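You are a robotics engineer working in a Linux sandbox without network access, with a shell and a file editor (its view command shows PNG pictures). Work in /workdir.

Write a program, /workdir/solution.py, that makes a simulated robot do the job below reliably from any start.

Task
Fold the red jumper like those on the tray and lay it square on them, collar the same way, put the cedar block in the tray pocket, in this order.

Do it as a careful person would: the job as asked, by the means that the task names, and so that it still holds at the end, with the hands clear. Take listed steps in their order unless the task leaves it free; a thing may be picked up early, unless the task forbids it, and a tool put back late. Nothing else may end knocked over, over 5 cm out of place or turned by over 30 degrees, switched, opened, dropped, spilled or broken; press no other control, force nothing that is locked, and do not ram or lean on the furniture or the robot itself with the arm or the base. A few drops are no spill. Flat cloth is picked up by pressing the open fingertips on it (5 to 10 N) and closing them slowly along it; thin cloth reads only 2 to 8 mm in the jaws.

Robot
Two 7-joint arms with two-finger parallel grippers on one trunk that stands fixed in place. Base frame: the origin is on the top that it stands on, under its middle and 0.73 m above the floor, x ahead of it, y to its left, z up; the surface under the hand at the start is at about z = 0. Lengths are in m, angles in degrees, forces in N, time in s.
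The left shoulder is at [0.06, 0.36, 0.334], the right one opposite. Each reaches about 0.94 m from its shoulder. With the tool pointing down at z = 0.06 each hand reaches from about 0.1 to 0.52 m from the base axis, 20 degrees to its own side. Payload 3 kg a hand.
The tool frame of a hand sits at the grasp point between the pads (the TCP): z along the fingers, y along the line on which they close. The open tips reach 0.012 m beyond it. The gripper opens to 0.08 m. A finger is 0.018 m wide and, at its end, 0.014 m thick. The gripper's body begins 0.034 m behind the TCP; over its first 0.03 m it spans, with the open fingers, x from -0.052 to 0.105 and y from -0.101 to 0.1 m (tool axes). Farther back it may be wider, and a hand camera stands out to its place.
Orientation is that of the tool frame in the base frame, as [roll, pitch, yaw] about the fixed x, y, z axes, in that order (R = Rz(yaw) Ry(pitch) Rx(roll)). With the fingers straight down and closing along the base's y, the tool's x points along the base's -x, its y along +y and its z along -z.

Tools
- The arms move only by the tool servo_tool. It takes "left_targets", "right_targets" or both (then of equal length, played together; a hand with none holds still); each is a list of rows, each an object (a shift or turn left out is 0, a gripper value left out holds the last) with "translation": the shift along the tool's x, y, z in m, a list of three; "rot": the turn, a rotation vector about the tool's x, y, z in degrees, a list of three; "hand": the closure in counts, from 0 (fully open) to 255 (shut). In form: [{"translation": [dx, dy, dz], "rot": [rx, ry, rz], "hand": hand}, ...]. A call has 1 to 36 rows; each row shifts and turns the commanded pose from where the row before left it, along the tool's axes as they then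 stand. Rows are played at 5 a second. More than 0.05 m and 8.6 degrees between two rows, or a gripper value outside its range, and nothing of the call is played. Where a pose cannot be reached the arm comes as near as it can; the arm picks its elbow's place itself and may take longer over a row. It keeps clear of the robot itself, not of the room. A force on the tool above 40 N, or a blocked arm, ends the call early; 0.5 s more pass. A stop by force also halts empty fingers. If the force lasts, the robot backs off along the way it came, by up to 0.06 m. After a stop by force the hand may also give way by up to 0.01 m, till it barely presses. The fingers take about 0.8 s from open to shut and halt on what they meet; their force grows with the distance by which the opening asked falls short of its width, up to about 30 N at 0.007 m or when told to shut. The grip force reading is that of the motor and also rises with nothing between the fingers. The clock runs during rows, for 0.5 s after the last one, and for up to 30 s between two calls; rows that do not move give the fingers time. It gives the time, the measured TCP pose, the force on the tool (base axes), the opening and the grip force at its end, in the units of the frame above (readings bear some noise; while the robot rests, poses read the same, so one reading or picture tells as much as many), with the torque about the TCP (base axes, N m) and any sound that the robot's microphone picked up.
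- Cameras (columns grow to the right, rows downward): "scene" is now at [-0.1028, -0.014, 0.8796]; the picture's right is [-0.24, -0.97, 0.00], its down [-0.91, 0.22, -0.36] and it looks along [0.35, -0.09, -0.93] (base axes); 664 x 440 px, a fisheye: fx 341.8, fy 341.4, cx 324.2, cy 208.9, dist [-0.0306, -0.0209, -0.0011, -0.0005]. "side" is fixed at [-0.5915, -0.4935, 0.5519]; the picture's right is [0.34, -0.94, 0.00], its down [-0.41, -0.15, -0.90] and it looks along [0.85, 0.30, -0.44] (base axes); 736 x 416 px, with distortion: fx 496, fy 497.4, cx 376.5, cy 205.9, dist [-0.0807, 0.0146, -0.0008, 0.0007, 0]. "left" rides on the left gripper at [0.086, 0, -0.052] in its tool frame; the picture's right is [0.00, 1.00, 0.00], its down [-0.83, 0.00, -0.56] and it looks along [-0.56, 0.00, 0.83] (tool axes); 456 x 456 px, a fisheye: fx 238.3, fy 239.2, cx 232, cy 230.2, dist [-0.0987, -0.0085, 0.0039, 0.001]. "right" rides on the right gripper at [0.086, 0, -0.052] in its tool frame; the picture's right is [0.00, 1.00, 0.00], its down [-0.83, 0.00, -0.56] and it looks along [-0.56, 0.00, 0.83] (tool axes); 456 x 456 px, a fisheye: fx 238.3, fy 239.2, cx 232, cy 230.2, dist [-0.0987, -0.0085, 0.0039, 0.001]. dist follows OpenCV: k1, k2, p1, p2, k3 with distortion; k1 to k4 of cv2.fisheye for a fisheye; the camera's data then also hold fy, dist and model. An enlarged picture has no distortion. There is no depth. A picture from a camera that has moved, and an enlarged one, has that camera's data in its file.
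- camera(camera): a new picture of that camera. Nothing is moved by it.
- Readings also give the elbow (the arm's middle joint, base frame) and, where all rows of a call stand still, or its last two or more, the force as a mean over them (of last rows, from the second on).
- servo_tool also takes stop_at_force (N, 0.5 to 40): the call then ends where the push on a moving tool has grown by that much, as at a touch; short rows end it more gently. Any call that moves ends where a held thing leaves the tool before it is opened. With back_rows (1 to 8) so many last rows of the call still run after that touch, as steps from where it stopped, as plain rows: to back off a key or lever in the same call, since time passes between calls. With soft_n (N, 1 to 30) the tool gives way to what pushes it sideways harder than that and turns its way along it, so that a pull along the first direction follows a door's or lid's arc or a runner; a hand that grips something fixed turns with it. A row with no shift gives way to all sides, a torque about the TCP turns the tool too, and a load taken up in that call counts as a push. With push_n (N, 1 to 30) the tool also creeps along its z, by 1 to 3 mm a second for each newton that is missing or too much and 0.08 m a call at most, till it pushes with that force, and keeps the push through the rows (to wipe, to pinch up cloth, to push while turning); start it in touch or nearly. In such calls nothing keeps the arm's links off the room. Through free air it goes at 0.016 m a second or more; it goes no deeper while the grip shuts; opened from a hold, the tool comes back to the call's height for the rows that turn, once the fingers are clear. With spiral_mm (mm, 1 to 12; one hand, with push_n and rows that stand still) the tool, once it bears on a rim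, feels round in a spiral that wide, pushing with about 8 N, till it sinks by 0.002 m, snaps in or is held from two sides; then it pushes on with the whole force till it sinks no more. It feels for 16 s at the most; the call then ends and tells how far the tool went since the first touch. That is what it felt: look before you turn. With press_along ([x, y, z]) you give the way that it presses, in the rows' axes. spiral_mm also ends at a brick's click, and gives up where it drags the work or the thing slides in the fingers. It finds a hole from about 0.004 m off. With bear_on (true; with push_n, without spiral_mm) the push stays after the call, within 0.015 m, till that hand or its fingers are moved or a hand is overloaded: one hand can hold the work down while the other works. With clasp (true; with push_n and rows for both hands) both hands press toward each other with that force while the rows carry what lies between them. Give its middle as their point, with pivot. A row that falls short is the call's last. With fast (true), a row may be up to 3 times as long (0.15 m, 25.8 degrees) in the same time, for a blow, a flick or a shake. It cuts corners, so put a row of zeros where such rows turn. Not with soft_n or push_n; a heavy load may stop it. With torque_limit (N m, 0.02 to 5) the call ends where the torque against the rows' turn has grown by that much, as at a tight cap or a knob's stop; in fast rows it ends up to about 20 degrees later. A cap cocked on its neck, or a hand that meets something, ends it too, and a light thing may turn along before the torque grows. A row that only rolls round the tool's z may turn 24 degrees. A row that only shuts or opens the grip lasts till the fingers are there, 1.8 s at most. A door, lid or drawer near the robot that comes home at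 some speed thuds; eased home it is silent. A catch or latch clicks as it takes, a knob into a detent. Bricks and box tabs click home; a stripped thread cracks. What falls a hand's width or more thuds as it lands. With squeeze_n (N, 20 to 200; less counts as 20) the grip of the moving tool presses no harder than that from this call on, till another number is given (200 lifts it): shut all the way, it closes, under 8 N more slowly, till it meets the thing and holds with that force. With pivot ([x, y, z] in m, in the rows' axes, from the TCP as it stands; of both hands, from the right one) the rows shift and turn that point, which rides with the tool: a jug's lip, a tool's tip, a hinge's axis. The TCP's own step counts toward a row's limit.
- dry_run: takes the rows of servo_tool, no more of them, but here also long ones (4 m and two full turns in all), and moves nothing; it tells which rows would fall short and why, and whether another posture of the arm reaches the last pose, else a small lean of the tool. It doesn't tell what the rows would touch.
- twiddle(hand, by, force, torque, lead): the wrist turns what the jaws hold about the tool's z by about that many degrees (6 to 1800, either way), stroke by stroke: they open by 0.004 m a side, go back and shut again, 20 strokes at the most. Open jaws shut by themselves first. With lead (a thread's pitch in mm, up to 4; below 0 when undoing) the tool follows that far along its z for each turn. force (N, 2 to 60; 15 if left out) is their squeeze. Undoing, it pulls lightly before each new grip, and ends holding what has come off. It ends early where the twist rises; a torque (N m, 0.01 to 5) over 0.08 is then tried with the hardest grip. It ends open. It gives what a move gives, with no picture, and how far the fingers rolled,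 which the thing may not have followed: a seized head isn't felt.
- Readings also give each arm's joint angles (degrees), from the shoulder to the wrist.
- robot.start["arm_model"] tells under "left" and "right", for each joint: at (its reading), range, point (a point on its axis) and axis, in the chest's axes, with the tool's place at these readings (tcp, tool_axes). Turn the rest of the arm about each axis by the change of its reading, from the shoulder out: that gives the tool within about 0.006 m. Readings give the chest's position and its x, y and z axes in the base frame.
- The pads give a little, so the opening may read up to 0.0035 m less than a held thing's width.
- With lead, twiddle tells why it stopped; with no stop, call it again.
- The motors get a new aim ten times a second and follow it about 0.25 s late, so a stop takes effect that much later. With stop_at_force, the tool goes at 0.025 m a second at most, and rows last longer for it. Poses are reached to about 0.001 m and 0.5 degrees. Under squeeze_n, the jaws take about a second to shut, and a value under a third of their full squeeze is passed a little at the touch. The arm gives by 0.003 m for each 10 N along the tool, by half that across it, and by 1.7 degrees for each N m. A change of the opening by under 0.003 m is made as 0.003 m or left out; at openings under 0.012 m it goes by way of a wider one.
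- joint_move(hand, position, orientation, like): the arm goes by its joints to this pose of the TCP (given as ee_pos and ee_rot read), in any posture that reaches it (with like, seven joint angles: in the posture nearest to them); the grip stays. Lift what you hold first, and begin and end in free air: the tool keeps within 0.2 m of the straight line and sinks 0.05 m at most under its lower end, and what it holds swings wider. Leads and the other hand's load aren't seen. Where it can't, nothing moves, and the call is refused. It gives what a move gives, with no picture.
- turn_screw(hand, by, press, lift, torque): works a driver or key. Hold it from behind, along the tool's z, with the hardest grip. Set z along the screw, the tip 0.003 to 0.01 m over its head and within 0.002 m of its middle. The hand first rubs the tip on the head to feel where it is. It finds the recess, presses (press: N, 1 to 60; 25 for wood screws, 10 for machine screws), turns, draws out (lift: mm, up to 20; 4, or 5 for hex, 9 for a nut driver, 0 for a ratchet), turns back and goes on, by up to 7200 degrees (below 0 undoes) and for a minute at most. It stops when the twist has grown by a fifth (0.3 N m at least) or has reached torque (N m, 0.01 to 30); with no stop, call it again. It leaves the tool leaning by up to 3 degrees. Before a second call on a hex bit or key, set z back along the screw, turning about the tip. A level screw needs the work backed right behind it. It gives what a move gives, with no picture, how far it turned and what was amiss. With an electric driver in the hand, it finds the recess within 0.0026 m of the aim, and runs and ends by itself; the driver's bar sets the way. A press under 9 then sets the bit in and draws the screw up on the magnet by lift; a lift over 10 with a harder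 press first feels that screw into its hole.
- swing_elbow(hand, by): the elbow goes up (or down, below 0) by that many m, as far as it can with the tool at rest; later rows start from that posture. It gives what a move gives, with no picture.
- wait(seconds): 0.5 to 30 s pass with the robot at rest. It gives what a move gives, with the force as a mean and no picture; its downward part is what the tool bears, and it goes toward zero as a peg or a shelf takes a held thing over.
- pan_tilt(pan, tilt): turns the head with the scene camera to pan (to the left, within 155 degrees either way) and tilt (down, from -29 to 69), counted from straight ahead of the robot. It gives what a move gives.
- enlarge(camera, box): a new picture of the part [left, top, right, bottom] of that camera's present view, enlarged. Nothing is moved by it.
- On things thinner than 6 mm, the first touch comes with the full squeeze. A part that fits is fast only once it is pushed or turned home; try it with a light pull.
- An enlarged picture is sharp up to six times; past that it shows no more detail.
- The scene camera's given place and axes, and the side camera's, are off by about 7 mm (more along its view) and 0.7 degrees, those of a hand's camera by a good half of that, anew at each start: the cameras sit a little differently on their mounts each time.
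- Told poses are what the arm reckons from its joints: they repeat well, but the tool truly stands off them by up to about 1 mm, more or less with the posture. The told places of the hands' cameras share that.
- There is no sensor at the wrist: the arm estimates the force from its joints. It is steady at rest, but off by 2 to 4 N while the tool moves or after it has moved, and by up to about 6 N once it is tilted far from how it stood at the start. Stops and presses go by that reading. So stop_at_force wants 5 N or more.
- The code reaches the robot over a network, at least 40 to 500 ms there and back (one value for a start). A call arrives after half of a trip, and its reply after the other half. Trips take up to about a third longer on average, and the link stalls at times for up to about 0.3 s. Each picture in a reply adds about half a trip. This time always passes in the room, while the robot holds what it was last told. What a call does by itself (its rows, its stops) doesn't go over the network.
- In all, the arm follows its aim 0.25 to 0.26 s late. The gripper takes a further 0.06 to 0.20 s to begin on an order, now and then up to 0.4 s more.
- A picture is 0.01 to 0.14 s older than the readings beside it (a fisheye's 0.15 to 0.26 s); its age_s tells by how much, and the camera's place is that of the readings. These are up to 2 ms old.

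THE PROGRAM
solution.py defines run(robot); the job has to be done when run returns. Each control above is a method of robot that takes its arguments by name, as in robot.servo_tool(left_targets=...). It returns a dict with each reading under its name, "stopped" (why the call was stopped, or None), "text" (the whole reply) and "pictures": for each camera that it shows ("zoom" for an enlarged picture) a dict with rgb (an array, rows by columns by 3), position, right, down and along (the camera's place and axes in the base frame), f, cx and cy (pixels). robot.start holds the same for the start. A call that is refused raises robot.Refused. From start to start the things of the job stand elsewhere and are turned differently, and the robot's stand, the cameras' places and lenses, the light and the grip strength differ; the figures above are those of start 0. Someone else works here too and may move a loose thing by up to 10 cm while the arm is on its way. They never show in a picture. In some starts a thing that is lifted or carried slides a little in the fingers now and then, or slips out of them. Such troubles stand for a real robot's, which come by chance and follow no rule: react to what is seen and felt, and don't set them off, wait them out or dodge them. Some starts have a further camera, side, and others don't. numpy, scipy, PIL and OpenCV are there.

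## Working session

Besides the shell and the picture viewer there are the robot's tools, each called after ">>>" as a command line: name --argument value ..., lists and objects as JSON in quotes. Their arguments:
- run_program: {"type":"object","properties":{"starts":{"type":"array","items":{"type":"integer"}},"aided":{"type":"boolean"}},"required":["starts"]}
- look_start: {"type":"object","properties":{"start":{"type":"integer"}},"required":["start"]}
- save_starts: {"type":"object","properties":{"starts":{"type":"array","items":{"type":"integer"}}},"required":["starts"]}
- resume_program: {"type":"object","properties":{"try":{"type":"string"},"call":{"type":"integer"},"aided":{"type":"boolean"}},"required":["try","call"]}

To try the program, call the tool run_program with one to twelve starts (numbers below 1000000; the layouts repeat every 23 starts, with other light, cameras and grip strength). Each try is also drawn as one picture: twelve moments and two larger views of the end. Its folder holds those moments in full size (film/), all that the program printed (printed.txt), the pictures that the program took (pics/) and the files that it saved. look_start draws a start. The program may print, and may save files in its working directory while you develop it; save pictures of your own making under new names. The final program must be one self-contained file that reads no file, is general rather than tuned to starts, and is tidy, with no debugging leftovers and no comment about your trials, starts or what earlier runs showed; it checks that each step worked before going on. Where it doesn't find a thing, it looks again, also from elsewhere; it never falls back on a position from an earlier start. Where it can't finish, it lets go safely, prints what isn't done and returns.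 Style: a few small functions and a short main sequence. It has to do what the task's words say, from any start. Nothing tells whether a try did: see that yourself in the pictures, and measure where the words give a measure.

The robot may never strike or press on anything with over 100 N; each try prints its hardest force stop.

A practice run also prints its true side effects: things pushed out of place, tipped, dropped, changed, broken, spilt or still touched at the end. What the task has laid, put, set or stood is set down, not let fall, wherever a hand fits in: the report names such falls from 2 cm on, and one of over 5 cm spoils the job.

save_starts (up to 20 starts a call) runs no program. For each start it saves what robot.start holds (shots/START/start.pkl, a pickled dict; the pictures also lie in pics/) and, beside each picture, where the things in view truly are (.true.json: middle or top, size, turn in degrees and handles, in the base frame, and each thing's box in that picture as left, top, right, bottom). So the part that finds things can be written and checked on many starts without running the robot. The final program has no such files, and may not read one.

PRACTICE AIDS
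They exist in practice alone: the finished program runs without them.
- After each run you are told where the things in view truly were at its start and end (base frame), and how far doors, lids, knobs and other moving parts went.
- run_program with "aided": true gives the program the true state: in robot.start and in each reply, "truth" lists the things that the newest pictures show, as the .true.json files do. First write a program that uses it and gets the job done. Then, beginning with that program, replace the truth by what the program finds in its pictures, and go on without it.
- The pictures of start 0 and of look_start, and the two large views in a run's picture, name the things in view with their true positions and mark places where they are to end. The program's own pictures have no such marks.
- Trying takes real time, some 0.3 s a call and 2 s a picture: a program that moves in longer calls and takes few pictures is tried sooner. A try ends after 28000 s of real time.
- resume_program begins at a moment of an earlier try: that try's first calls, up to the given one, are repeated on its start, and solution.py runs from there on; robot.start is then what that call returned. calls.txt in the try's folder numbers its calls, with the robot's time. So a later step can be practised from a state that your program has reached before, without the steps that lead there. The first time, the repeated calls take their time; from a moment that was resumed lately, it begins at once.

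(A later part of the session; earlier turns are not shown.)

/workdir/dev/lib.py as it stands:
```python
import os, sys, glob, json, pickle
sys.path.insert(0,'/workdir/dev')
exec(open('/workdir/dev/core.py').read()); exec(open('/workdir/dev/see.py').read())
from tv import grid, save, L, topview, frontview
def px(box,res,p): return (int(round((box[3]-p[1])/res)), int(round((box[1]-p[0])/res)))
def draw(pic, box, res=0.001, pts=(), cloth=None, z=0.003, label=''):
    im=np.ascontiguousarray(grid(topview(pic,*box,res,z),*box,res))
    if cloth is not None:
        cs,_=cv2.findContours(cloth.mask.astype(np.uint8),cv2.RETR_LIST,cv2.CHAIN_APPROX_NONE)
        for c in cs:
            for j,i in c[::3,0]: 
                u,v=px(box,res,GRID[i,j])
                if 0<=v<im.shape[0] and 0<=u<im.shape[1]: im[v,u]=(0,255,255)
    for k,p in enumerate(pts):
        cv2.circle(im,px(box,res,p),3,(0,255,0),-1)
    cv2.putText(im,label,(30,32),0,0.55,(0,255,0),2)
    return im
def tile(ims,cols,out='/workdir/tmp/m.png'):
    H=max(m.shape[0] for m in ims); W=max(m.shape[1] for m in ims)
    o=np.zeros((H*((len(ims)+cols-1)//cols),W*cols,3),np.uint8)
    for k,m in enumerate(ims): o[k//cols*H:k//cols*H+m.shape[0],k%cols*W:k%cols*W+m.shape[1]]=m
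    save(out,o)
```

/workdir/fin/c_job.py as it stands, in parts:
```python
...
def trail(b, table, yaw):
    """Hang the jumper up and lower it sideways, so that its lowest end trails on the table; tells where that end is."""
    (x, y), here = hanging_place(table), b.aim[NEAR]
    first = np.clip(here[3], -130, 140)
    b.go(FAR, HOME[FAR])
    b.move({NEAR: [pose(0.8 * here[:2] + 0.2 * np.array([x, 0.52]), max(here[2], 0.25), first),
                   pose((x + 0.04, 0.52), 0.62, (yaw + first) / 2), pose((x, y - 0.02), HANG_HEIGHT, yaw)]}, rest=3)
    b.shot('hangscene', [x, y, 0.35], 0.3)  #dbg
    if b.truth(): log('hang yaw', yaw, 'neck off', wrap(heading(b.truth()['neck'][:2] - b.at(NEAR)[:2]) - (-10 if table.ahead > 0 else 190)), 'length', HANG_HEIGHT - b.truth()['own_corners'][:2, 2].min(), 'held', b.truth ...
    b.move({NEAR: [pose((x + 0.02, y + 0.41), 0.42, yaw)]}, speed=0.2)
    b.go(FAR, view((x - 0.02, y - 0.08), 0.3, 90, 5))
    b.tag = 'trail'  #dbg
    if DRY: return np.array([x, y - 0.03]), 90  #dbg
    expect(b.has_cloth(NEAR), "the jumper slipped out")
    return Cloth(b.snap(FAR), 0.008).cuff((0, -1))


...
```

>>> run_program --starts '[0,24,51,16,41,79,60,2,31,49,35,84]' --aided true

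```text
start 0: the program ran to its end; ended at 370 s after 197 calls; force stops 0; side effects: none; picture: runs/028_start0/film.png
truly, at the start (base frame, m): red jumper middle [0.144, -0.689, 0.023], its own corners (two of the hem, then the upper outer ends) [[0.121, -0.622, 0.003], [0.22, -0.787, 0.003], [0.138, -0.76, 0.035], [0.118, -0.665, 0.001]], the middle of its top edge [0.207, -0.698, 0.004], 19% lying open; cedar block middle [0.006, -0.122, 0.011], turned 39.0 degrees; tray pocket top [0.372, -0.019, 0.006], turned -111.0 degrees; knitwear tray middle [0.259, 0.025, 0.015], turned -111.0 degrees
truly, at the end (base frame, m): red jumper middle [0.195, 0.055, 0.073], its own corners (two of the hem, then the upper outer ends) [[0.226, 0.008, 0.06], [0.294, 0.067, 0.076], [0.202, -0.062, 0.063], [0.246, 0.085, 0.071]], the middle of its top edge [0.266, 0.046, 0.082], 23% lying open; cedar block middle [0.373, -0.021, 0.017], turned 68.0 degrees; tray pocket top [0.372, -0.019, 0.006], turned -111.0 degrees; folded grey jumper middle [0.203, 0.041, 0.044], turned -110.0 degrees; knitwear tray middle [0.259, 0.025, 0.015], turned -111.0 degrees; folded cream jumper middle [0.208, 0.046, 0.019], turned -113.0 degrees
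Hanging the jumper up again: the left hand can't reach [ 0.48 -0.36]

start 24: the program ran to its end; ended at 486 s after 190 calls; force stops 0; side effects: none; picture: runs/028_start24/film.png
truly, at the start (base frame, m): red jumper middle [0.163, -0.692, 0.023], its own corners (two of the hem, then the upper outer ends) [[0.114, -0.642, 0.003], [0.275, -0.747, 0.003], [0.189, -0.759, 0.035], [0.13, -0.682, 0.001]], the middle of its top edge [0.224, -0.673, 0.004], 19% lying open; cedar block middle [0.013, -0.156, 0.011], turned 9.0 degrees; tray pocket top [0.369, 0.094, 0.006], turned -90.0 degrees
truly, at the end (base frame, m): red jumper middle [0.468, -0.364, 0.009], its own corners (two of the hem, then the upper outer ends) [[0.493, -0.081, 0.003], [0.409, -0.413, 0.044], [0.402, -0.52, 0.017], [0.481, -0.257, 0.003]], the middle of its top edge [0.404, -0.406, 0.005], 49% lying open; cedar block middle [0.38, 0.332, 0.011], turned -29.0 degrees; tray pocket top [0.369, 0.094, 0.006], turned -90.0 degrees
Hanging the jumper up again: neck on top (truth)
Hanging the jumper up again: neck on top (truth)
Hanging the jumper up again: neck on top (truth)
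Hanging the jumper up again: neck on top (truth)
Hanging the jumper up again: neck on top (truth)
Hanging the jumper up again: neck on top (truth)
Not done: the jumper wouldn't lie flat

start 51: the program ran to its end; ended at 324 s after 161 calls; force stops 0; side effects: none; picture: runs/028_start51/film.png
truly, at the start (base frame, m): red jumper middle [0.126, -0.657, 0.023], its own corners (two of the hem, then the upper outer ends) [[0.093, -0.595, 0.003], [0.217, -0.742, 0.003], [0.131, -0.729, 0.035], [0.097, -0.638, 0.001]], the middle of its top edge [0.189, -0.656, 0.004], 19% lying open; cedar block middle [0.004, -0.183, 0.011], turned 82.0 degrees; tray pocket top [0.383, -0.029, 0.006], turned -93.0 degrees; knitwear tray middle [0.262, -0.023, 0.015], turned -93.0 degrees; folded grey jumper middle [0.204, -0.025, 0.044], turned -92.0 degrees; folded cream jumper middle [0.213, -0.017, 0.019], turned -95.0 degrees
truly, at the end (base frame, m): red jumper middle [0.184, -0.021, 0.075], its own corners (two of the hem, then the upper outer ends) [[0.232, -0.074, 0.075], [0.245, 0.054, 0.071], [0.212, -0.121, 0.058], [0.232, 0.047, 0.062]], the middle of its top edge [0.244, -0.018, 0.089], 22% lying open; cedar block middle [0.389, -0.031, 0.017], turned -92.0 degrees; tray pocket top [0.383, -0.029, 0.006], turned -93.0 degrees; folded grey jumper middle [0.204, -0.025, 0.044], turned -92.0 degrees; knitwear tray middle [0.262, -0.023, 0.015], turned -93.0 degrees; folded cream jumper middle [0.213, -0.017, 0.019], turned -95.0 degrees
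Hanging the jumper up again: the left hand can't reach [ 0.45 -0.39]

start 16: the program ran to its end; ended at 295 s after 131 calls; force stops 0; side effects: none; picture: runs/028_start16/film.png
truly, at the start (base frame, m): red jumper middle [0.064, -0.64, 0.023], its own corners (two of the hem, then the upper outer ends) [[0.052, -0.571, 0.003], [0.123, -0.749, 0.003], [0.046, -0.71, 0.035], [0.042, -0.613, 0.001]], the middle of its top edge [0.124, -0.659, 0.004], 18% lying open; cedar block middle [-0.004, -0.185, 0.011], turned 127.0 degrees; tray pocket top [0.388, -0.046, 0.006], turned -78.0 degrees
truly, at the end (base frame, m): red jumper middle [0.418, -0.43, 0.029], its own corners (two of the hem, then the upper outer ends) [[0.375, -0.392, 0.063], [0.466, -0.359, 0.002], [0.426, -0.462, 0.096], [0.407, -0.365, 0.001]], the middle of its top edge [0.361, -0.393, 0.03], 15% lying open; cedar block middle [0.378, 0.193, 0.011], turned 27.0 degrees; tray pocket top [0.388, -0.046, 0.006], turned -78.0 degrees; knitwear tray middle [0.269, -0.071, 0.015], turned -78.0 degrees; folded grey jumper middle [0.214, -0.089, 0.044], turned -77.0 degrees; folded cream jumper middle [0.215, -0.068, 0.019], turned -79.0 degrees
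Hanging the jumper up again: the left hand can't reach [ 0.47 -0.37]
Not done: a hand fell short

start 41: the program ran to its end; ended at 352 s after 141 calls; force stops 0; side effects: none; picture: runs/028_start41/film.png
truly, at the start (base frame, m): red jumper middle [0.098, -0.665, 0.023], its own corners (two of the hem, then the upper outer ends) [[0.056, -0.609, 0.003], [0.201, -0.735, 0.003], [0.114, -0.735, 0.035], [0.067, -0.651, 0.001]], the middle of its top edge [0.161, -0.654, 0.004], 19% lying open; cedar block middle [0.013, -0.188, 0.011], turned -63.0 degrees; tray pocket top [0.368, 0.154, 0.006], turned -69.0 degrees; knitwear tray middle [0.254, 0.111, 0.015], turned -69.0 degrees; folded grey jumper middle [0.202, 0.086, 0.044], turned -68.0 degrees
truly, at the end (base frame, m): red jumper middle [0.46, -0.387, 0.016], its own corners (two of the hem, then the upper outer ends) [[0.397, -0.448, 0.016], [0.394, -0.318, 0.026], [0.447, -0.457, 0.036], [0.417, -0.364, 0.017]], the middle of its top edge [0.351, -0.386, 0.002], 24% lying open; cedar block middle [0.373, 0.355, 0.011], turned 147.0 degrees; tray pocket top [0.368, 0.154, 0.006], turned -69.0 degrees
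Hanging the jumper up again: neck on top (truth)
Not done: a hand fell short

start 79: the program ran to its end; ended at 243 s after 117 calls; force stops 0; side effects: none; picture: runs/028_start79/film.png
truly, at the start (base frame, m): red jumper middle [0.112, -0.597, 0.023], its own corners (two of the hem, then the upper outer ends) [[0.058, -0.552, 0.003], [0.228, -0.642, 0.003], [0.143, -0.661, 0.035], [0.078, -0.59, 0.001]], the middle of its top edge [0.17, -0.572, 0.004], 19% lying open; cedar block middle [0.033, -0.135, 0.011], turned 132.0 degrees; tray pocket top [0.365, 0.146, 0.006], turned -64.0 degrees; knitwear tray middle [0.256, 0.092, 0.015], turned -64.0 degrees; folded grey jumper middle [0.206, 0.062, 0.044], turned -63.0 degrees; folded cream jumper middle [0.205, 0.08, 0.019], turned -65.0 degrees
truly, at the end (base frame, m): red jumper middle [0.466, -0.381, 0.016], its own corners (two of the hem, then the upper outer ends) [[0.393, -0.433, 0.023], [0.398, -0.301, 0.034], [0.435, -0.439, 0.048], [0.423, -0.374, 0.009]], the middle of its top edge [0.359, -0.375, 0.002], 24% lying open; cedar block middle [0.377, 0.353, 0.011], turned -26.0 degrees; tray pocket top [0.365, 0.146, 0.006], turned -64.0 degrees
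Not done: a hand fell short

start 60: the program ran to its end; ended at 345 s after 155 calls; force stops 0; side effects: none; picture: runs/028_start60/film.png
truly, at the start (base frame, m): red jumper middle [0.149, -0.587, 0.023], its own corners (two of the hem, then the upper outer ends) [[0.107, -0.531, 0.003], [0.252, -0.657, 0.003], [0.165, -0.657, 0.035], [0.117, -0.573, 0.001]], the middle of its top edge [0.212, -0.576, 0.004], 19% lying open; cedar block middle [0.034, -0.174, 0.011], turned -56.0 degrees; tray pocket top [0.396, -0.025, 0.006], turned -78.0 degrees; knitwear tray middle [0.278, -0.05, 0.015], turned -78.0 degrees; folded grey jumper middle [0.222, -0.067, 0.044], turned -77.0 degrees; folded cream jumper middle [0.223, -0.046, 0.019], turned -79.0 degrees
truly, at the end (base frame, m): red jumper middle [0.222, -0.053, 0.073], its own corners (two of the hem, then the upper outer ends) [[0.282, -0.094, 0.07], [0.284, 0.019, 0.071], [0.297, -0.135, 0.062], [0.263, -0.009, 0.07]], the middle of its top edge [0.261, -0.032, 0.094], 21% lying open; cedar block middle [0.386, -0.027, 0.017], turned 100.0 degrees; tray pocket top [0.393, -0.025, 0.006], turned -78.0 degrees; folded grey jumper middle [0.219, -0.068, 0.044], turned -77.0 degrees; knitwear tray middle [0.274, -0.051, 0.015], turned -78.0 degrees; folded cream jumper middle [0.22, -0.047, 0.019], turned -79.0 degrees
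Hanging the jumper up again: the left hand can't reach [ 0.46 -0.4 ]

start 2: the program ran to its end; ended at 296 s after 138 calls; force stops 0; side effects: none; picture: runs/028_start2/film.png
truly, at the start (base frame, m): red jumper middle [0.268, 0.689, 0.023], its own corners (two of the hem, then the upper outer ends) [[0.296, 0.624, 0.003], [0.183, 0.78, 0.003], [0.268, 0.76, 0.035], [0.296, 0.668, 0.001]], the middle of its top edge [0.204, 0.692, 0.004], 18% lying open; cedar block middle [0.408, 0.178, 0.011], turned -119.0 degrees; tray pocket top [0.141, -0.059, 0.006], turned 96.0 degrees; folded grey jumper middle [0.319, -0.034, 0.044], turned 98.0 degrees; folded cream jumper middle [0.317, -0.048, 0.019], turned 95.0 degrees
truly, at the end (base frame, m): red jumper middle [0.316, -0.018, 0.073], its own corners (two of the hem, then the upper outer ends) [[0.25, -0.008, 0.078], [0.293, 0.09, 0.009], [0.237, -0.009, 0.058], [0.269, -0.049, 0.059]], the middle of its top edge [0.277, -0.022, 0.089], 20% lying open; cedar block middle [0.147, -0.056, 0.017], turned -83.0 degrees; tray pocket top [0.141, -0.059, 0.006], turned 96.0 degrees; folded grey jumper middle [0.318, -0.034, 0.044], turned 97.0 degrees; knitwear tray middle [0.262, -0.046, 0.015], turned 96.0 degrees; folded cream jumper middle [0.316, -0.048, 0.019], turned 95.0 degrees

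start 31: the program ran to its end; ended at 169 s after 88 calls; force stops 1, the hardest at 40 N; side effects: none; picture: runs/028_start31/film.png
truly, at the start (base frame, m): red jumper middle [0.258, 0.582, 0.023], its own corners (two of the hem, then the upper outer ends) [[0.291, 0.521, 0.003], [0.166, 0.667, 0.003], [0.252, 0.654, 0.035], [0.287, 0.564, 0.001]], the middle of its top edge [0.194, 0.581, 0.004], 19% lying open; cedar block middle [0.339, 0.055, 0.011], turned 35.0 degrees; tray pocket top [0.112, -0.125, 0.006], turned 88.0 degrees; folded grey jumper middle [0.291, -0.126, 0.044], turned 89.0 degrees
truly, at the end (base frame, m): red jumper middle [0.241, 0.198, 0.009], its own corners (two of the hem, then the upper outer ends) [[0.193, -0.17, 0.014], [0.214, 0.569, 0.004], [0.316, 0.355, 0.001], [0.312, 0.034, 0.001]], the middle of its top edge [0.363, 0.194, 0.002], 58% lying open; cedar block middle [0.348, -0.346, 0.011], turned -42.0 degrees; tray pocket top [0.112, -0.125, 0.006], turned 88.0 degrees; folded grey jumper middle [0.306, -0.12, 0.044], turned 92.0 degrees; knitwear tray middle [0.233, -0.129, 0.015], turned 88.0 degrees; folded cream jumper middle [0.286, -0.132, 0.019], turned 87.0 degrees
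Not done: the fingers didn't catch the cloth

start 49: the program ran to its end; ended at 322 s after 137 calls; force stops 0; side effects: none; picture: runs/028_start49/film.png
truly, at the start (base frame, m): red jumper middle [0.287, 0.67, 0.023], its own corners (two of the hem, then the upper outer ends) [[0.311, 0.604, 0.003], [0.208, 0.766, 0.003], [0.291, 0.741, 0.035], [0.313, 0.647, 0.001]], the middle of its top edge [0.224, 0.677, 0.004], 19% lying open; cedar block middle [0.371, 0.134, 0.011], turned 21.0 degrees; tray pocket top [0.12, -0.032, 0.006], turned 83.0 degrees; folded grey jumper middle [0.299, -0.048, 0.044], turned 84.0 degrees; folded cream jumper middle [0.291, -0.055, 0.019], turned 82.0 degrees
truly, at the end (base frame, m): red jumper middle [0.298, -0.054, 0.077], its own corners (two of the hem, then the upper outer ends) [[0.229, -0.008, 0.075], [0.208, -0.118, 0.07], [0.233, -0.017, 0.058], [0.265, -0.04, 0.072]], the middle of its top edge [0.244, -0.067, 0.093], 19% lying open; cedar block middle [0.119, -0.078, 0.017], turned 84.0 degrees; tray pocket top [0.12, -0.032, 0.006], turned 83.0 degrees; folded grey jumper middle [0.299, -0.048, 0.044], turned 84.0 degrees; knitwear tray middle [0.241, -0.046, 0.015], turned 83.0 degrees; folded cream jumper middle [0.291, -0.055, 0.019], turned 82.0 degrees

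start 35: the program ran to its end; ended at 303 s after 138 calls; force stops 1, the hardest at 40 N; side effects: none; picture: runs/028_start35/film.png
truly, at the start (base frame, m): red jumper middle [0.232, 0.577, 0.023], its own corners (two of the hem, then the upper outer ends) [[0.287, 0.534, 0.003], [0.114, 0.618, 0.003], [0.198, 0.64, 0.035], [0.266, 0.572, 0.001]], the middle of its top edge [0.174, 0.551, 0.004], 19% lying open; cedar block middle [0.37, 0.164, 0.011], turned 79.0 degrees; tray pocket top [0.134, -0.065, 0.006], turned 85.0 degrees; folded grey jumper middle [0.313, -0.076, 0.044], turned 86.0 degrees; folded cream jumper middle [0.304, -0.083, 0.019], turned 83.0 degrees; knitwear tray middle [0.255, -0.076, 0.015], turned 85.0 degrees
truly, at the end (base frame, m): red jumper middle [0.31, -0.073, 0.076], its own corners (two of the hem, then the upper outer ends) [[0.321, -0.061, 0.076], [0.227, -0.134, 0.075], [0.255, -0.037, 0.058], [0.256, -0.083, 0.059]], the middle of its top edge [0.22, -0.061, 0.076], 19% lying open; cedar block middle [0.128, -0.063, 0.017], turned -95.0 degrees; tray pocket top [0.134, -0.065, 0.006], turned 85.0 degrees; folded grey jumper middle [0.313, -0.076, 0.044], turned 86.0 degrees; knitwear tray middle [0.255, -0.076, 0.015], turned 85.0 degrees; folded cream jumper middle [0.304, -0.083, 0.019], turned 83.0 degrees

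start 84: the program ran to its end; ended at 338 s after 159 calls; force stops 2, the hardest at 40 N; side effects: none; picture: runs/028_start84/film.png
truly, at the start (base frame, m): red jumper middle [0.232, 0.616, 0.023], its own corners (two of the hem, then the upper outer ends) [[0.242, 0.547, 0.003], [0.173, 0.726, 0.003], [0.25, 0.686, 0.035], [0.253, 0.589, 0.001]], the middle of its top edge [0.171, 0.636, 0.004], 19% lying open; cedar block middle [0.373, 0.129, 0.011], turned -94.0 degrees; tray pocket top [0.139, -0.088, 0.006], turned 100.0 degrees; folded grey jumper middle [0.315, -0.053, 0.044], turned 101.0 degrees; folded cream jumper middle [0.313, -0.072, 0.019], turned 98.0 degrees; knitwear tray middle [0.258, -0.068, 0.015], turned 100.0 degrees
truly, at the end (base frame, m): red jumper middle [0.322, -0.021, 0.075], its own corners (two of the hem, then the upper outer ends) [[0.236, -0.005, 0.067], [0.248, -0.177, 0.073], [0.237, -0.038, 0.058], [0.425, -0.025, 0.053]], the middle of its top edge [0.281, -0.039, 0.102], 23% lying open; cedar block middle [0.138, -0.087, 0.017], turned 98.0 degrees; tray pocket top [0.139, -0.088, 0.006], turned 100.0 degrees; folded grey jumper middle [0.315, -0.053, 0.044], turned 101.0 degrees; knitwear tray middle [0.258, -0.068, 0.015], turned 100.0 degrees; folded cream jumper middle [0.313, -0.072, 0.019], turned 98.0 degrees
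Hanging the jumper up again: neck on top (truth)
```

```bash
cd /workdir; python3 dev/raw.py 028 finalzoom 400 4; for d in runs/028_*; do echo "## ${d##*start} $(grep -h -E '^(FINAL|package)' $d/log.txt | sed 's/truth.*//' | tr '\n' ' ' | sed -E 's/ +/ /g')"; done
```

```text
7
## 0 package 0.157 [-0.096 0.113] 0.209 ends [-0.092 0.099] [-0.099 0.109] v [-0.005 0.161] FINAL size [0.204 0.166] pile [0.174 0.186] off [-0.018 0.011 -0.002 -0.021] fill 0.913 
## 16 package 0.181 [-0.08 0.092] 0.172 ends [-0.083 0.095] [-0.073 0.089] v [-0.004 0.187] 
## 2 package 0.18 [-0.089 0.074] 0.164 ends [-0.093 0.079] [-0.085 0.071] v [-0.01 0.182] FINAL size [0.183 0.159] pile [0.17 0.178] off [0.001 0.015 0.023 0.004] fill 0.83 
## 24 
## 31 
## 35 package 0.186 [-0.094 0.068] 0.162 ends [-0.096 0.073] [-0.092 0.06 ] v [-0.008 0.186] FINAL size [0.169 0.181] pile [0.175 0.184] off [0.008 0.002 0.02 0.017] fill 0.852 
## 41 package 0.18 [-0.091 0.087] 0.178 ends [-0.093 0.091] [-0.085 0.089] v [-0.004 0.182] 
## 49 package 0.181 [-0.082 0.08 ] 0.162 ends [-0.074 0.086] [-0.072 0.072] v [-0.008 0.182] FINAL size [0.172 0.171] pile [0.173 0.181] off [-0.004 -0.005 0.011 0. ] fill 0.87 
## 51 package 0.149 [-0.11 0.106] 0.216 ends [-0.099 0.094] [-0.113 0.101] v [-0.001 0.151] FINAL size [0.211 0.172] pile [0.182 0.187] off [-0.013 0.016 -0.014 -0.029] fill 0.86 
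## 60 package 0.168 [-0.093 0.093] 0.186 ends [-0.084 0.092] [-0.094 0.094] v [0.001 0.179] FINAL size [0.189 0.168] pile [0.178 0.183] off [-0.009 0.002 0.004 -0.011] fill 0.906 
## 79 package 0.182 [-0.08 0.092] 0.172 ends [-0.085 0.089] [-0.075 0.091] v [-0.004 0.182] 
## 84 package 0.178 [-0.103 0.07 ] 0.174 ends [-0.083 0.069] [-0.105 0.067] v [-0.003 0.18 ] FINAL size [0.209 0.196] pile [0.172 0.181] off [-0.01 0.026 -0.019 -0.003] fill 0.699 
```

View /workdir/tmp/m.png

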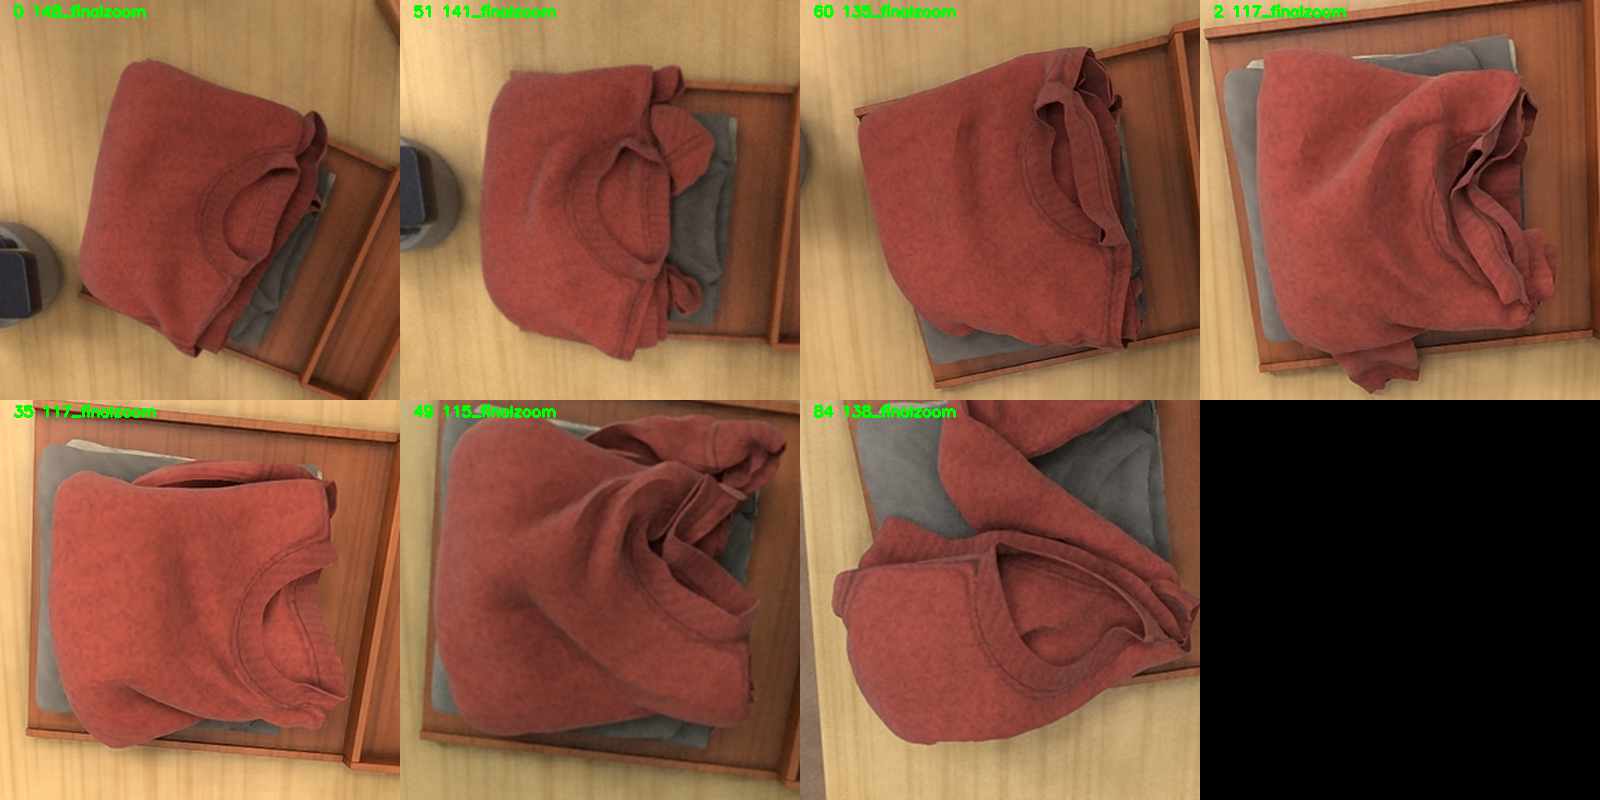

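```bash
cd /workdir; for s in 0 51 60 16 41 79 24 2 49 35 84 31; do echo "## $s"; grep -h -E '^(hang yaw|cuff|taut|Tlay|hem|MISSED|SHORT)|passed its limit|meet the' runs/028_start$s/log.txt | sed -E 's/ +/ /g; s/\[ /[/g; s/ \]/]/g; s/servo_tool real [0-9]+ sim//; s/the force on the tool passed its limit.*/FORCE/; s/hand out of reach, approached as far as the arm can//; s/ caps.*//; s/ held . *//; s/lengths/L/; s/creases/cr/; s/hang yaw/HY/; s/neck off/no/; s/length/len/' | cut -c1-130 | awk '/^HY/{printf "%s ",$0;next} /^cuff.*beyond/{sub(/cuff/,"");printf "%s ",$0;next} /^taut/{printf "%s\n",$0;next}{print}'; done
```

```text
## 0
[15] dry_run real 1 sim None ["right hand would fall short: row 7, 9, 10, 11 (row 7: the arm would meet the robot's body; short by
[16] dry_run real 1 sim None ["right hand would fall short: row 6, 7, 9, 10, 11 (row 6: the arm would meet the robot's body; short
[17] dry_run real 1 sim None ["right hand would fall short: row 7, 9 (row 7: the arm would meet the robot's body; short by 0.03 m 
[18] dry_run real 1 sim None ["right hand would fall short: row 6, 7, 9 (row 6: the arm would meet the robot's body; short by 0.01
[19] dry_run real 1 sim None ["right hand would fall short: row 7, 8, 9 (row 7: the arm would meet the robot's body; short by 0.02
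[20] dry_run real 1 sim None ["right hand would fall short: row 6, 7, 8, 9 (row 6: the arm would meet the robot's body; short by 0
[21] dry_run real 1 sim None ["right hand would fall short: row 7, 8, 9 (row 7: the arm would meet the robot's body; short by 0.02
[22] dry_run real 1 sim None ["right hand would fall short: row 6, 7, 8, 9 (row 6: the arm would meet the robot's body; short by 0
[23] dry_run real 1 sim None ["right hand would fall short: row 7, 8, 9 (row 7: the arm would meet the robot's body; short by 0.02
[24] dry_run real 2 sim None ["right hand would fall short: row 7, 9, 10, 11 (row 7: the arm would meet the robot's body; short by
[25] dry_run real 1 sim None ["right hand would fall short: row 6, 7, 8, 9 (row 6: the arm would meet the robot's body; short by 0
[26] dry_run real 1 sim None ["right hand would fall short: row 7, 8, 9 (row 7: the arm would meet the robot's body; short by 0.02
HY -85.0 no 120.106 len 0.76  [0.48 0.357] beyond 0.035 95.921 HY 92.0 no -86.091 len 0.759  [0.4 0.332] beyond 0.01 105.037 taut 0.378
Tlay [0.544 0.397] turn 5.032 L [0.224 0.215] hem 0.255 cr 0.032 neck [-0.02 0.133]
hem [0.566 0.398] turn 6.102 L [0.165 0.154] hem 0.264 cr 0.059 neck [-0.016 0.157]
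cuff near [0.498 0.033] [-0.356 0.106] 82.947 0.0
cuff near [0.504 0.747] [0.354 0.024] -73.789 0.0
## 51
HY -85.0 no 144.215 len 0.756  [0.451 0.388] beyond 0.06 101.547 HY 92.0 no -15.267 len 0.759  [0.425 0.294] beyond -0.034 92.294 taut 0.379
Tlay [0.562 0.385] turn 4.817 L [0.226 0.217] hem 0.254 cr 0.034 neck [-0.013 0.135]
hem [0.571 0.377] turn 2.849 L [0.148 0.137] hem 0.256 cr 0.1 neck [-0.009 0.147]
cuff near [0.505 0.023] [-0.35 0.084] 74.977 0.0
cuff near [0.506 0.725] [0.351 0.047] -71.224 0.0
## 60
HY -85.0 no 136.074 len 0.757  [0.458 0.396] beyond 0.066 94.014 HY 92.0 no -42.855 len 0.756  [0.412 0.296] beyond -0.034 93.671 taut 0.378
Tlay [0.534 0.382] turn 4.301 L [0.212 0.203] hem 0.249 cr 0.031 neck [-0.003 0.144]
hem [0.579 0.395] turn 0.974 L [0.169 0.17] hem 0.276 cr 0.031 neck [-0.021 0.195]
cuff near [0.503 0.036] [-0.357 0.082] 72.525 0.0
cuff near [0.506 0.739] [0.346 0.067] -71.921 0.0
## 16
HY -85.0 no 172.707 len 0.766  [0.469 0.369] beyond 0.039 107.908 HY 92.0 no -30.421 len 0.767  [0.436 0.278] beyond -0.052 89.179 taut 0.379
Tlay [0.494 0.392] turn 2.035 L [0.203 0.202] hem 0.252 cr 0.025 neck [-0.001 0.15]
hem [0.523 0.4] turn 1.061 L [0.186 0.182] hem 0.254 cr 0.03 neck [-0.009 0.19]
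cuff near [0.507 0.036] [-0.363 0.023] 89.72 0.0
cuff near [0.516 0.755] [0.356 -0.] -99.883 0.0
[117]  264.9 ['left : row 2 (row 2: the arm would meet the other arm; short by 0.012 m and 0.0 degrees)']
SHORT 0.039
MISSED ['near', 'far']
[126]  289.9 ['left : row 11 (row 11: the arm would meet the other arm; short by 0.018 m and 0.0 degrees)']
SHORT 0.044
[128]  293.0 ['right : row 2 (row 2: the arm would meet the other arm; short by 0.021 m and 0.0 degrees)']
SHORT 0.202
## 41
HY 92.0 no 149.374 len 0.759  [0.453 0.252] beyond 0.051 90.657 taut 0.38
Tlay [0.56 0.398] turn 2.423 L [0.219 0.214] hem 0.255 cr 0.038 neck [-0.022 -0.003]
HY -85.0 no 83.167 len 0.763  [0.479 0.146] beyond -0.055 90.781 taut 0.38
Tlay [0.501 0.385] turn 0.968 L [0.206 0.202] hem 0.252 cr 0.027 neck [0.002 0.143]
hem [0.538 0.389] turn -0.0 L [0.186 0.18] hem 0.262 cr 0.026 neck [-0.003 0.187]
cuff near [0.502 0.013] [-0.376 0.036] 80.224 0.0
cuff near [0.529 0.744] [0.355 0.009] -93.671 0.0
[134]  341.8 ['left : row 2 (row 2: the arm would meet the other arm; short by 0.022 m and 0.0 degrees)']
SHORT 0.05
## 79
HY -85.0 no 40.66 len 0.758  [0.457 0.173] beyond -0.052 99.18 taut 0.378
Tlay [0.507 0.373] turn 0.954 L [0.208 0.206] hem 0.256 cr 0.031 neck [0.003 0.143]
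hem [0.545 0.377] turn 0.924 L [0.186 0.183] hem 0.251 cr 0.028 neck [0.001 0.187]
cuff near [0.498 0.016] [-0.361 0.053] 80.629 0.0
cuff near [0.517 0.737] [0.36 0.023] -83.5 0.0
[110]  236.0 ['left : row 2 (row 2: the arm would meet the other arm; short by 0.022 m and 0.0 degrees)']
SHORT 0.049
## 24
HY 92.0 no 161.21 len 0.75  [0.456 0.28] beyond 0.08 104.786 taut 0.379
Tlay [0.549 0.433] turn 7.946 L [0.181 0.187] hem 0.257 cr 0.086 neck [0.005 0.123]
HY -85.0 no 8.761 len 0.757  [0.415 0.136] beyond -0.064 79.014 taut 0.379
Tlay [0.52 0.389] turn 0.0 L [0.208 0.206] hem 0.25 cr 0.033 neck [0. 0.154]
HY 92.0 no 138.097 len 0.765  [0.511 0.181] beyond -0.019 102.43 taut 0.379
Tlay [0.557 0.413] turn 3.429 L [0.21 0.206] hem 0.259 cr 0.03 neck [0.004 0.153]
HY -45.0 no 25.325 len 0.764  [0.418 0.182] beyond -0.018 84.96 taut 0.38
Tlay [0.561 0.387] turn 3.807 L [0.209 0.206] hem 0.257 cr 0.03 neck [0.001 0.153]
HY 55.0 no 147.027 len 0.762  [0.482 0.189] beyond -0.011 80.332 taut 0.378
Tlay [0.553 0.404] turn 0.968 L [0.21 0.206] hem 0.254 cr 0.03 neck [0.002 0.155]
HY -125.0 no -18.382 len 0.765  [0.412 0.201] beyond 0.001 91.211 taut 0.378
Tlay [0.559 0.387] turn 5.975 L [0.209 0.206] hem 0.253 cr 0.033 neck [-0.001 0.154]
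[187]  482.8 ['right : row 13 (row 13: the arm would meet the other arm; short by 0.045 m and 3.0 degrees)']
SHORT 0.23
## 2
HY -103.0 no 35.872 len 0.76  [0.401 0.229] beyond -0.04 89.558 taut 0.378
Tlay [0.256 0.301] turn -1.876 L [0.2 0.2] hem 0.247 cr 0.025 neck [-0.002 0.139]
hem [0.218 0.291] turn -0.099 L [0.184 0.182] hem 0.258 cr 0.02 neck [0.002 0.182]
cuff far [0.269 -0.087] [-0.378 0.052] 91.321 0.057
cuff near [0.261 0.656] [0.365 0.042] -99.088 0.0
## 49
HY -103.0 no 48.57 len 0.761  [0.418 0.214] beyond -0.034 94.92 taut 0.38
Tlay [0.26 0.267] turn -1.717 L [0.206 0.204] hem 0.246 cr 0.026 neck [0.003 0.136]
hem [0.22 0.27] turn 0.0 L [0.184 0.182] hem 0.248 cr 0.024 neck [-0.004 0.184]
cuff far [0.272 -0.079] [-0.349 0.052] 94.862 0.057
cuff near [0.253 0.636] [0.366 0.033] -92.106 0.0
[129] dry_run real 2 sim None ["left hand would fall short: row 13 (row 13: the arm would meet the robot's body; short by 0.01 m a
## 35
[37]  69.1 stopped in row 2 (left hand): FORCE
HY -103.0 no 36.195 len 0.755  [0.416 0.189] beyond -0.036 90.226 taut 0.38
Tlay [0.266 0.242] turn -1.938 L [0.206 0.204] hem 0.256 cr 0.023 neck [-0.006 0.146]
hem [0.229 0.24] turn -0.951 L [0.19 0.182] hem 0.258 cr 0.023 neck [-0.006 0.187]
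cuff far [0.261 -0.135] [-0.374 0.038] 93.836 0.057
cuff near [0.251 0.605] [0.365 0.016] -89.005 0.0
## 84
HY 77.0 no -153.422 len 0.761  [0.454 0.281] beyond 0.029 97.368 taut 0.378
Tlay [0.21 0.302] turn -4.638 L [0.222 0.222] hem 0.251 cr 0.042 neck [-0.029 0.067]
HY -103.0 no 51.504 len 0.766  [0.385 0.216] beyond -0.035 79.307 taut 0.379
Tlay [0.25 0.271] turn -2.857 L [0.205 0.202] hem 0.25 cr 0.031 neck [0.001 0.142]
[84]  180.2 stopped in row 6 (left hand): FORCE
hem [0.215 0.267] turn -1.078 L [0.184 0.176] hem 0.244 cr 0.022 neck [0. 0.183]
cuff far [0.27 -0.089] [-0.355 0.061] 98.382 0.057
cuff near [0.258 0.621] [0.354 0.036] -93.156 0.0
[107]  238.2 stopped in row 5 (left hand): FORCE
## 31
HY -103.0 no -0.923 len 0.761  [0.323 0.149] beyond -0.051 82.081 taut 0.38
Tlay [0.211 0.198] turn -0.971 L [0.2 0.2] hem 0.246 cr 0.019 neck [-0.003 0.143]
[63]  127.4 stopped in row 2 (left hand): FORCE
hem [0.177 0.201] turn -0.936 L [0.192 0.183] hem 0.244 cr 0.027 neck [-0.004 0.186]
cuff far [0.193 -0.116] [-0.316 0.021] 71.371 0.057
MISSED ['far']
MISSED ['far']
```

```bash
cd /workdir; python3 dev/raw.py 028 Tzoom 260 7
```

```text
19
```

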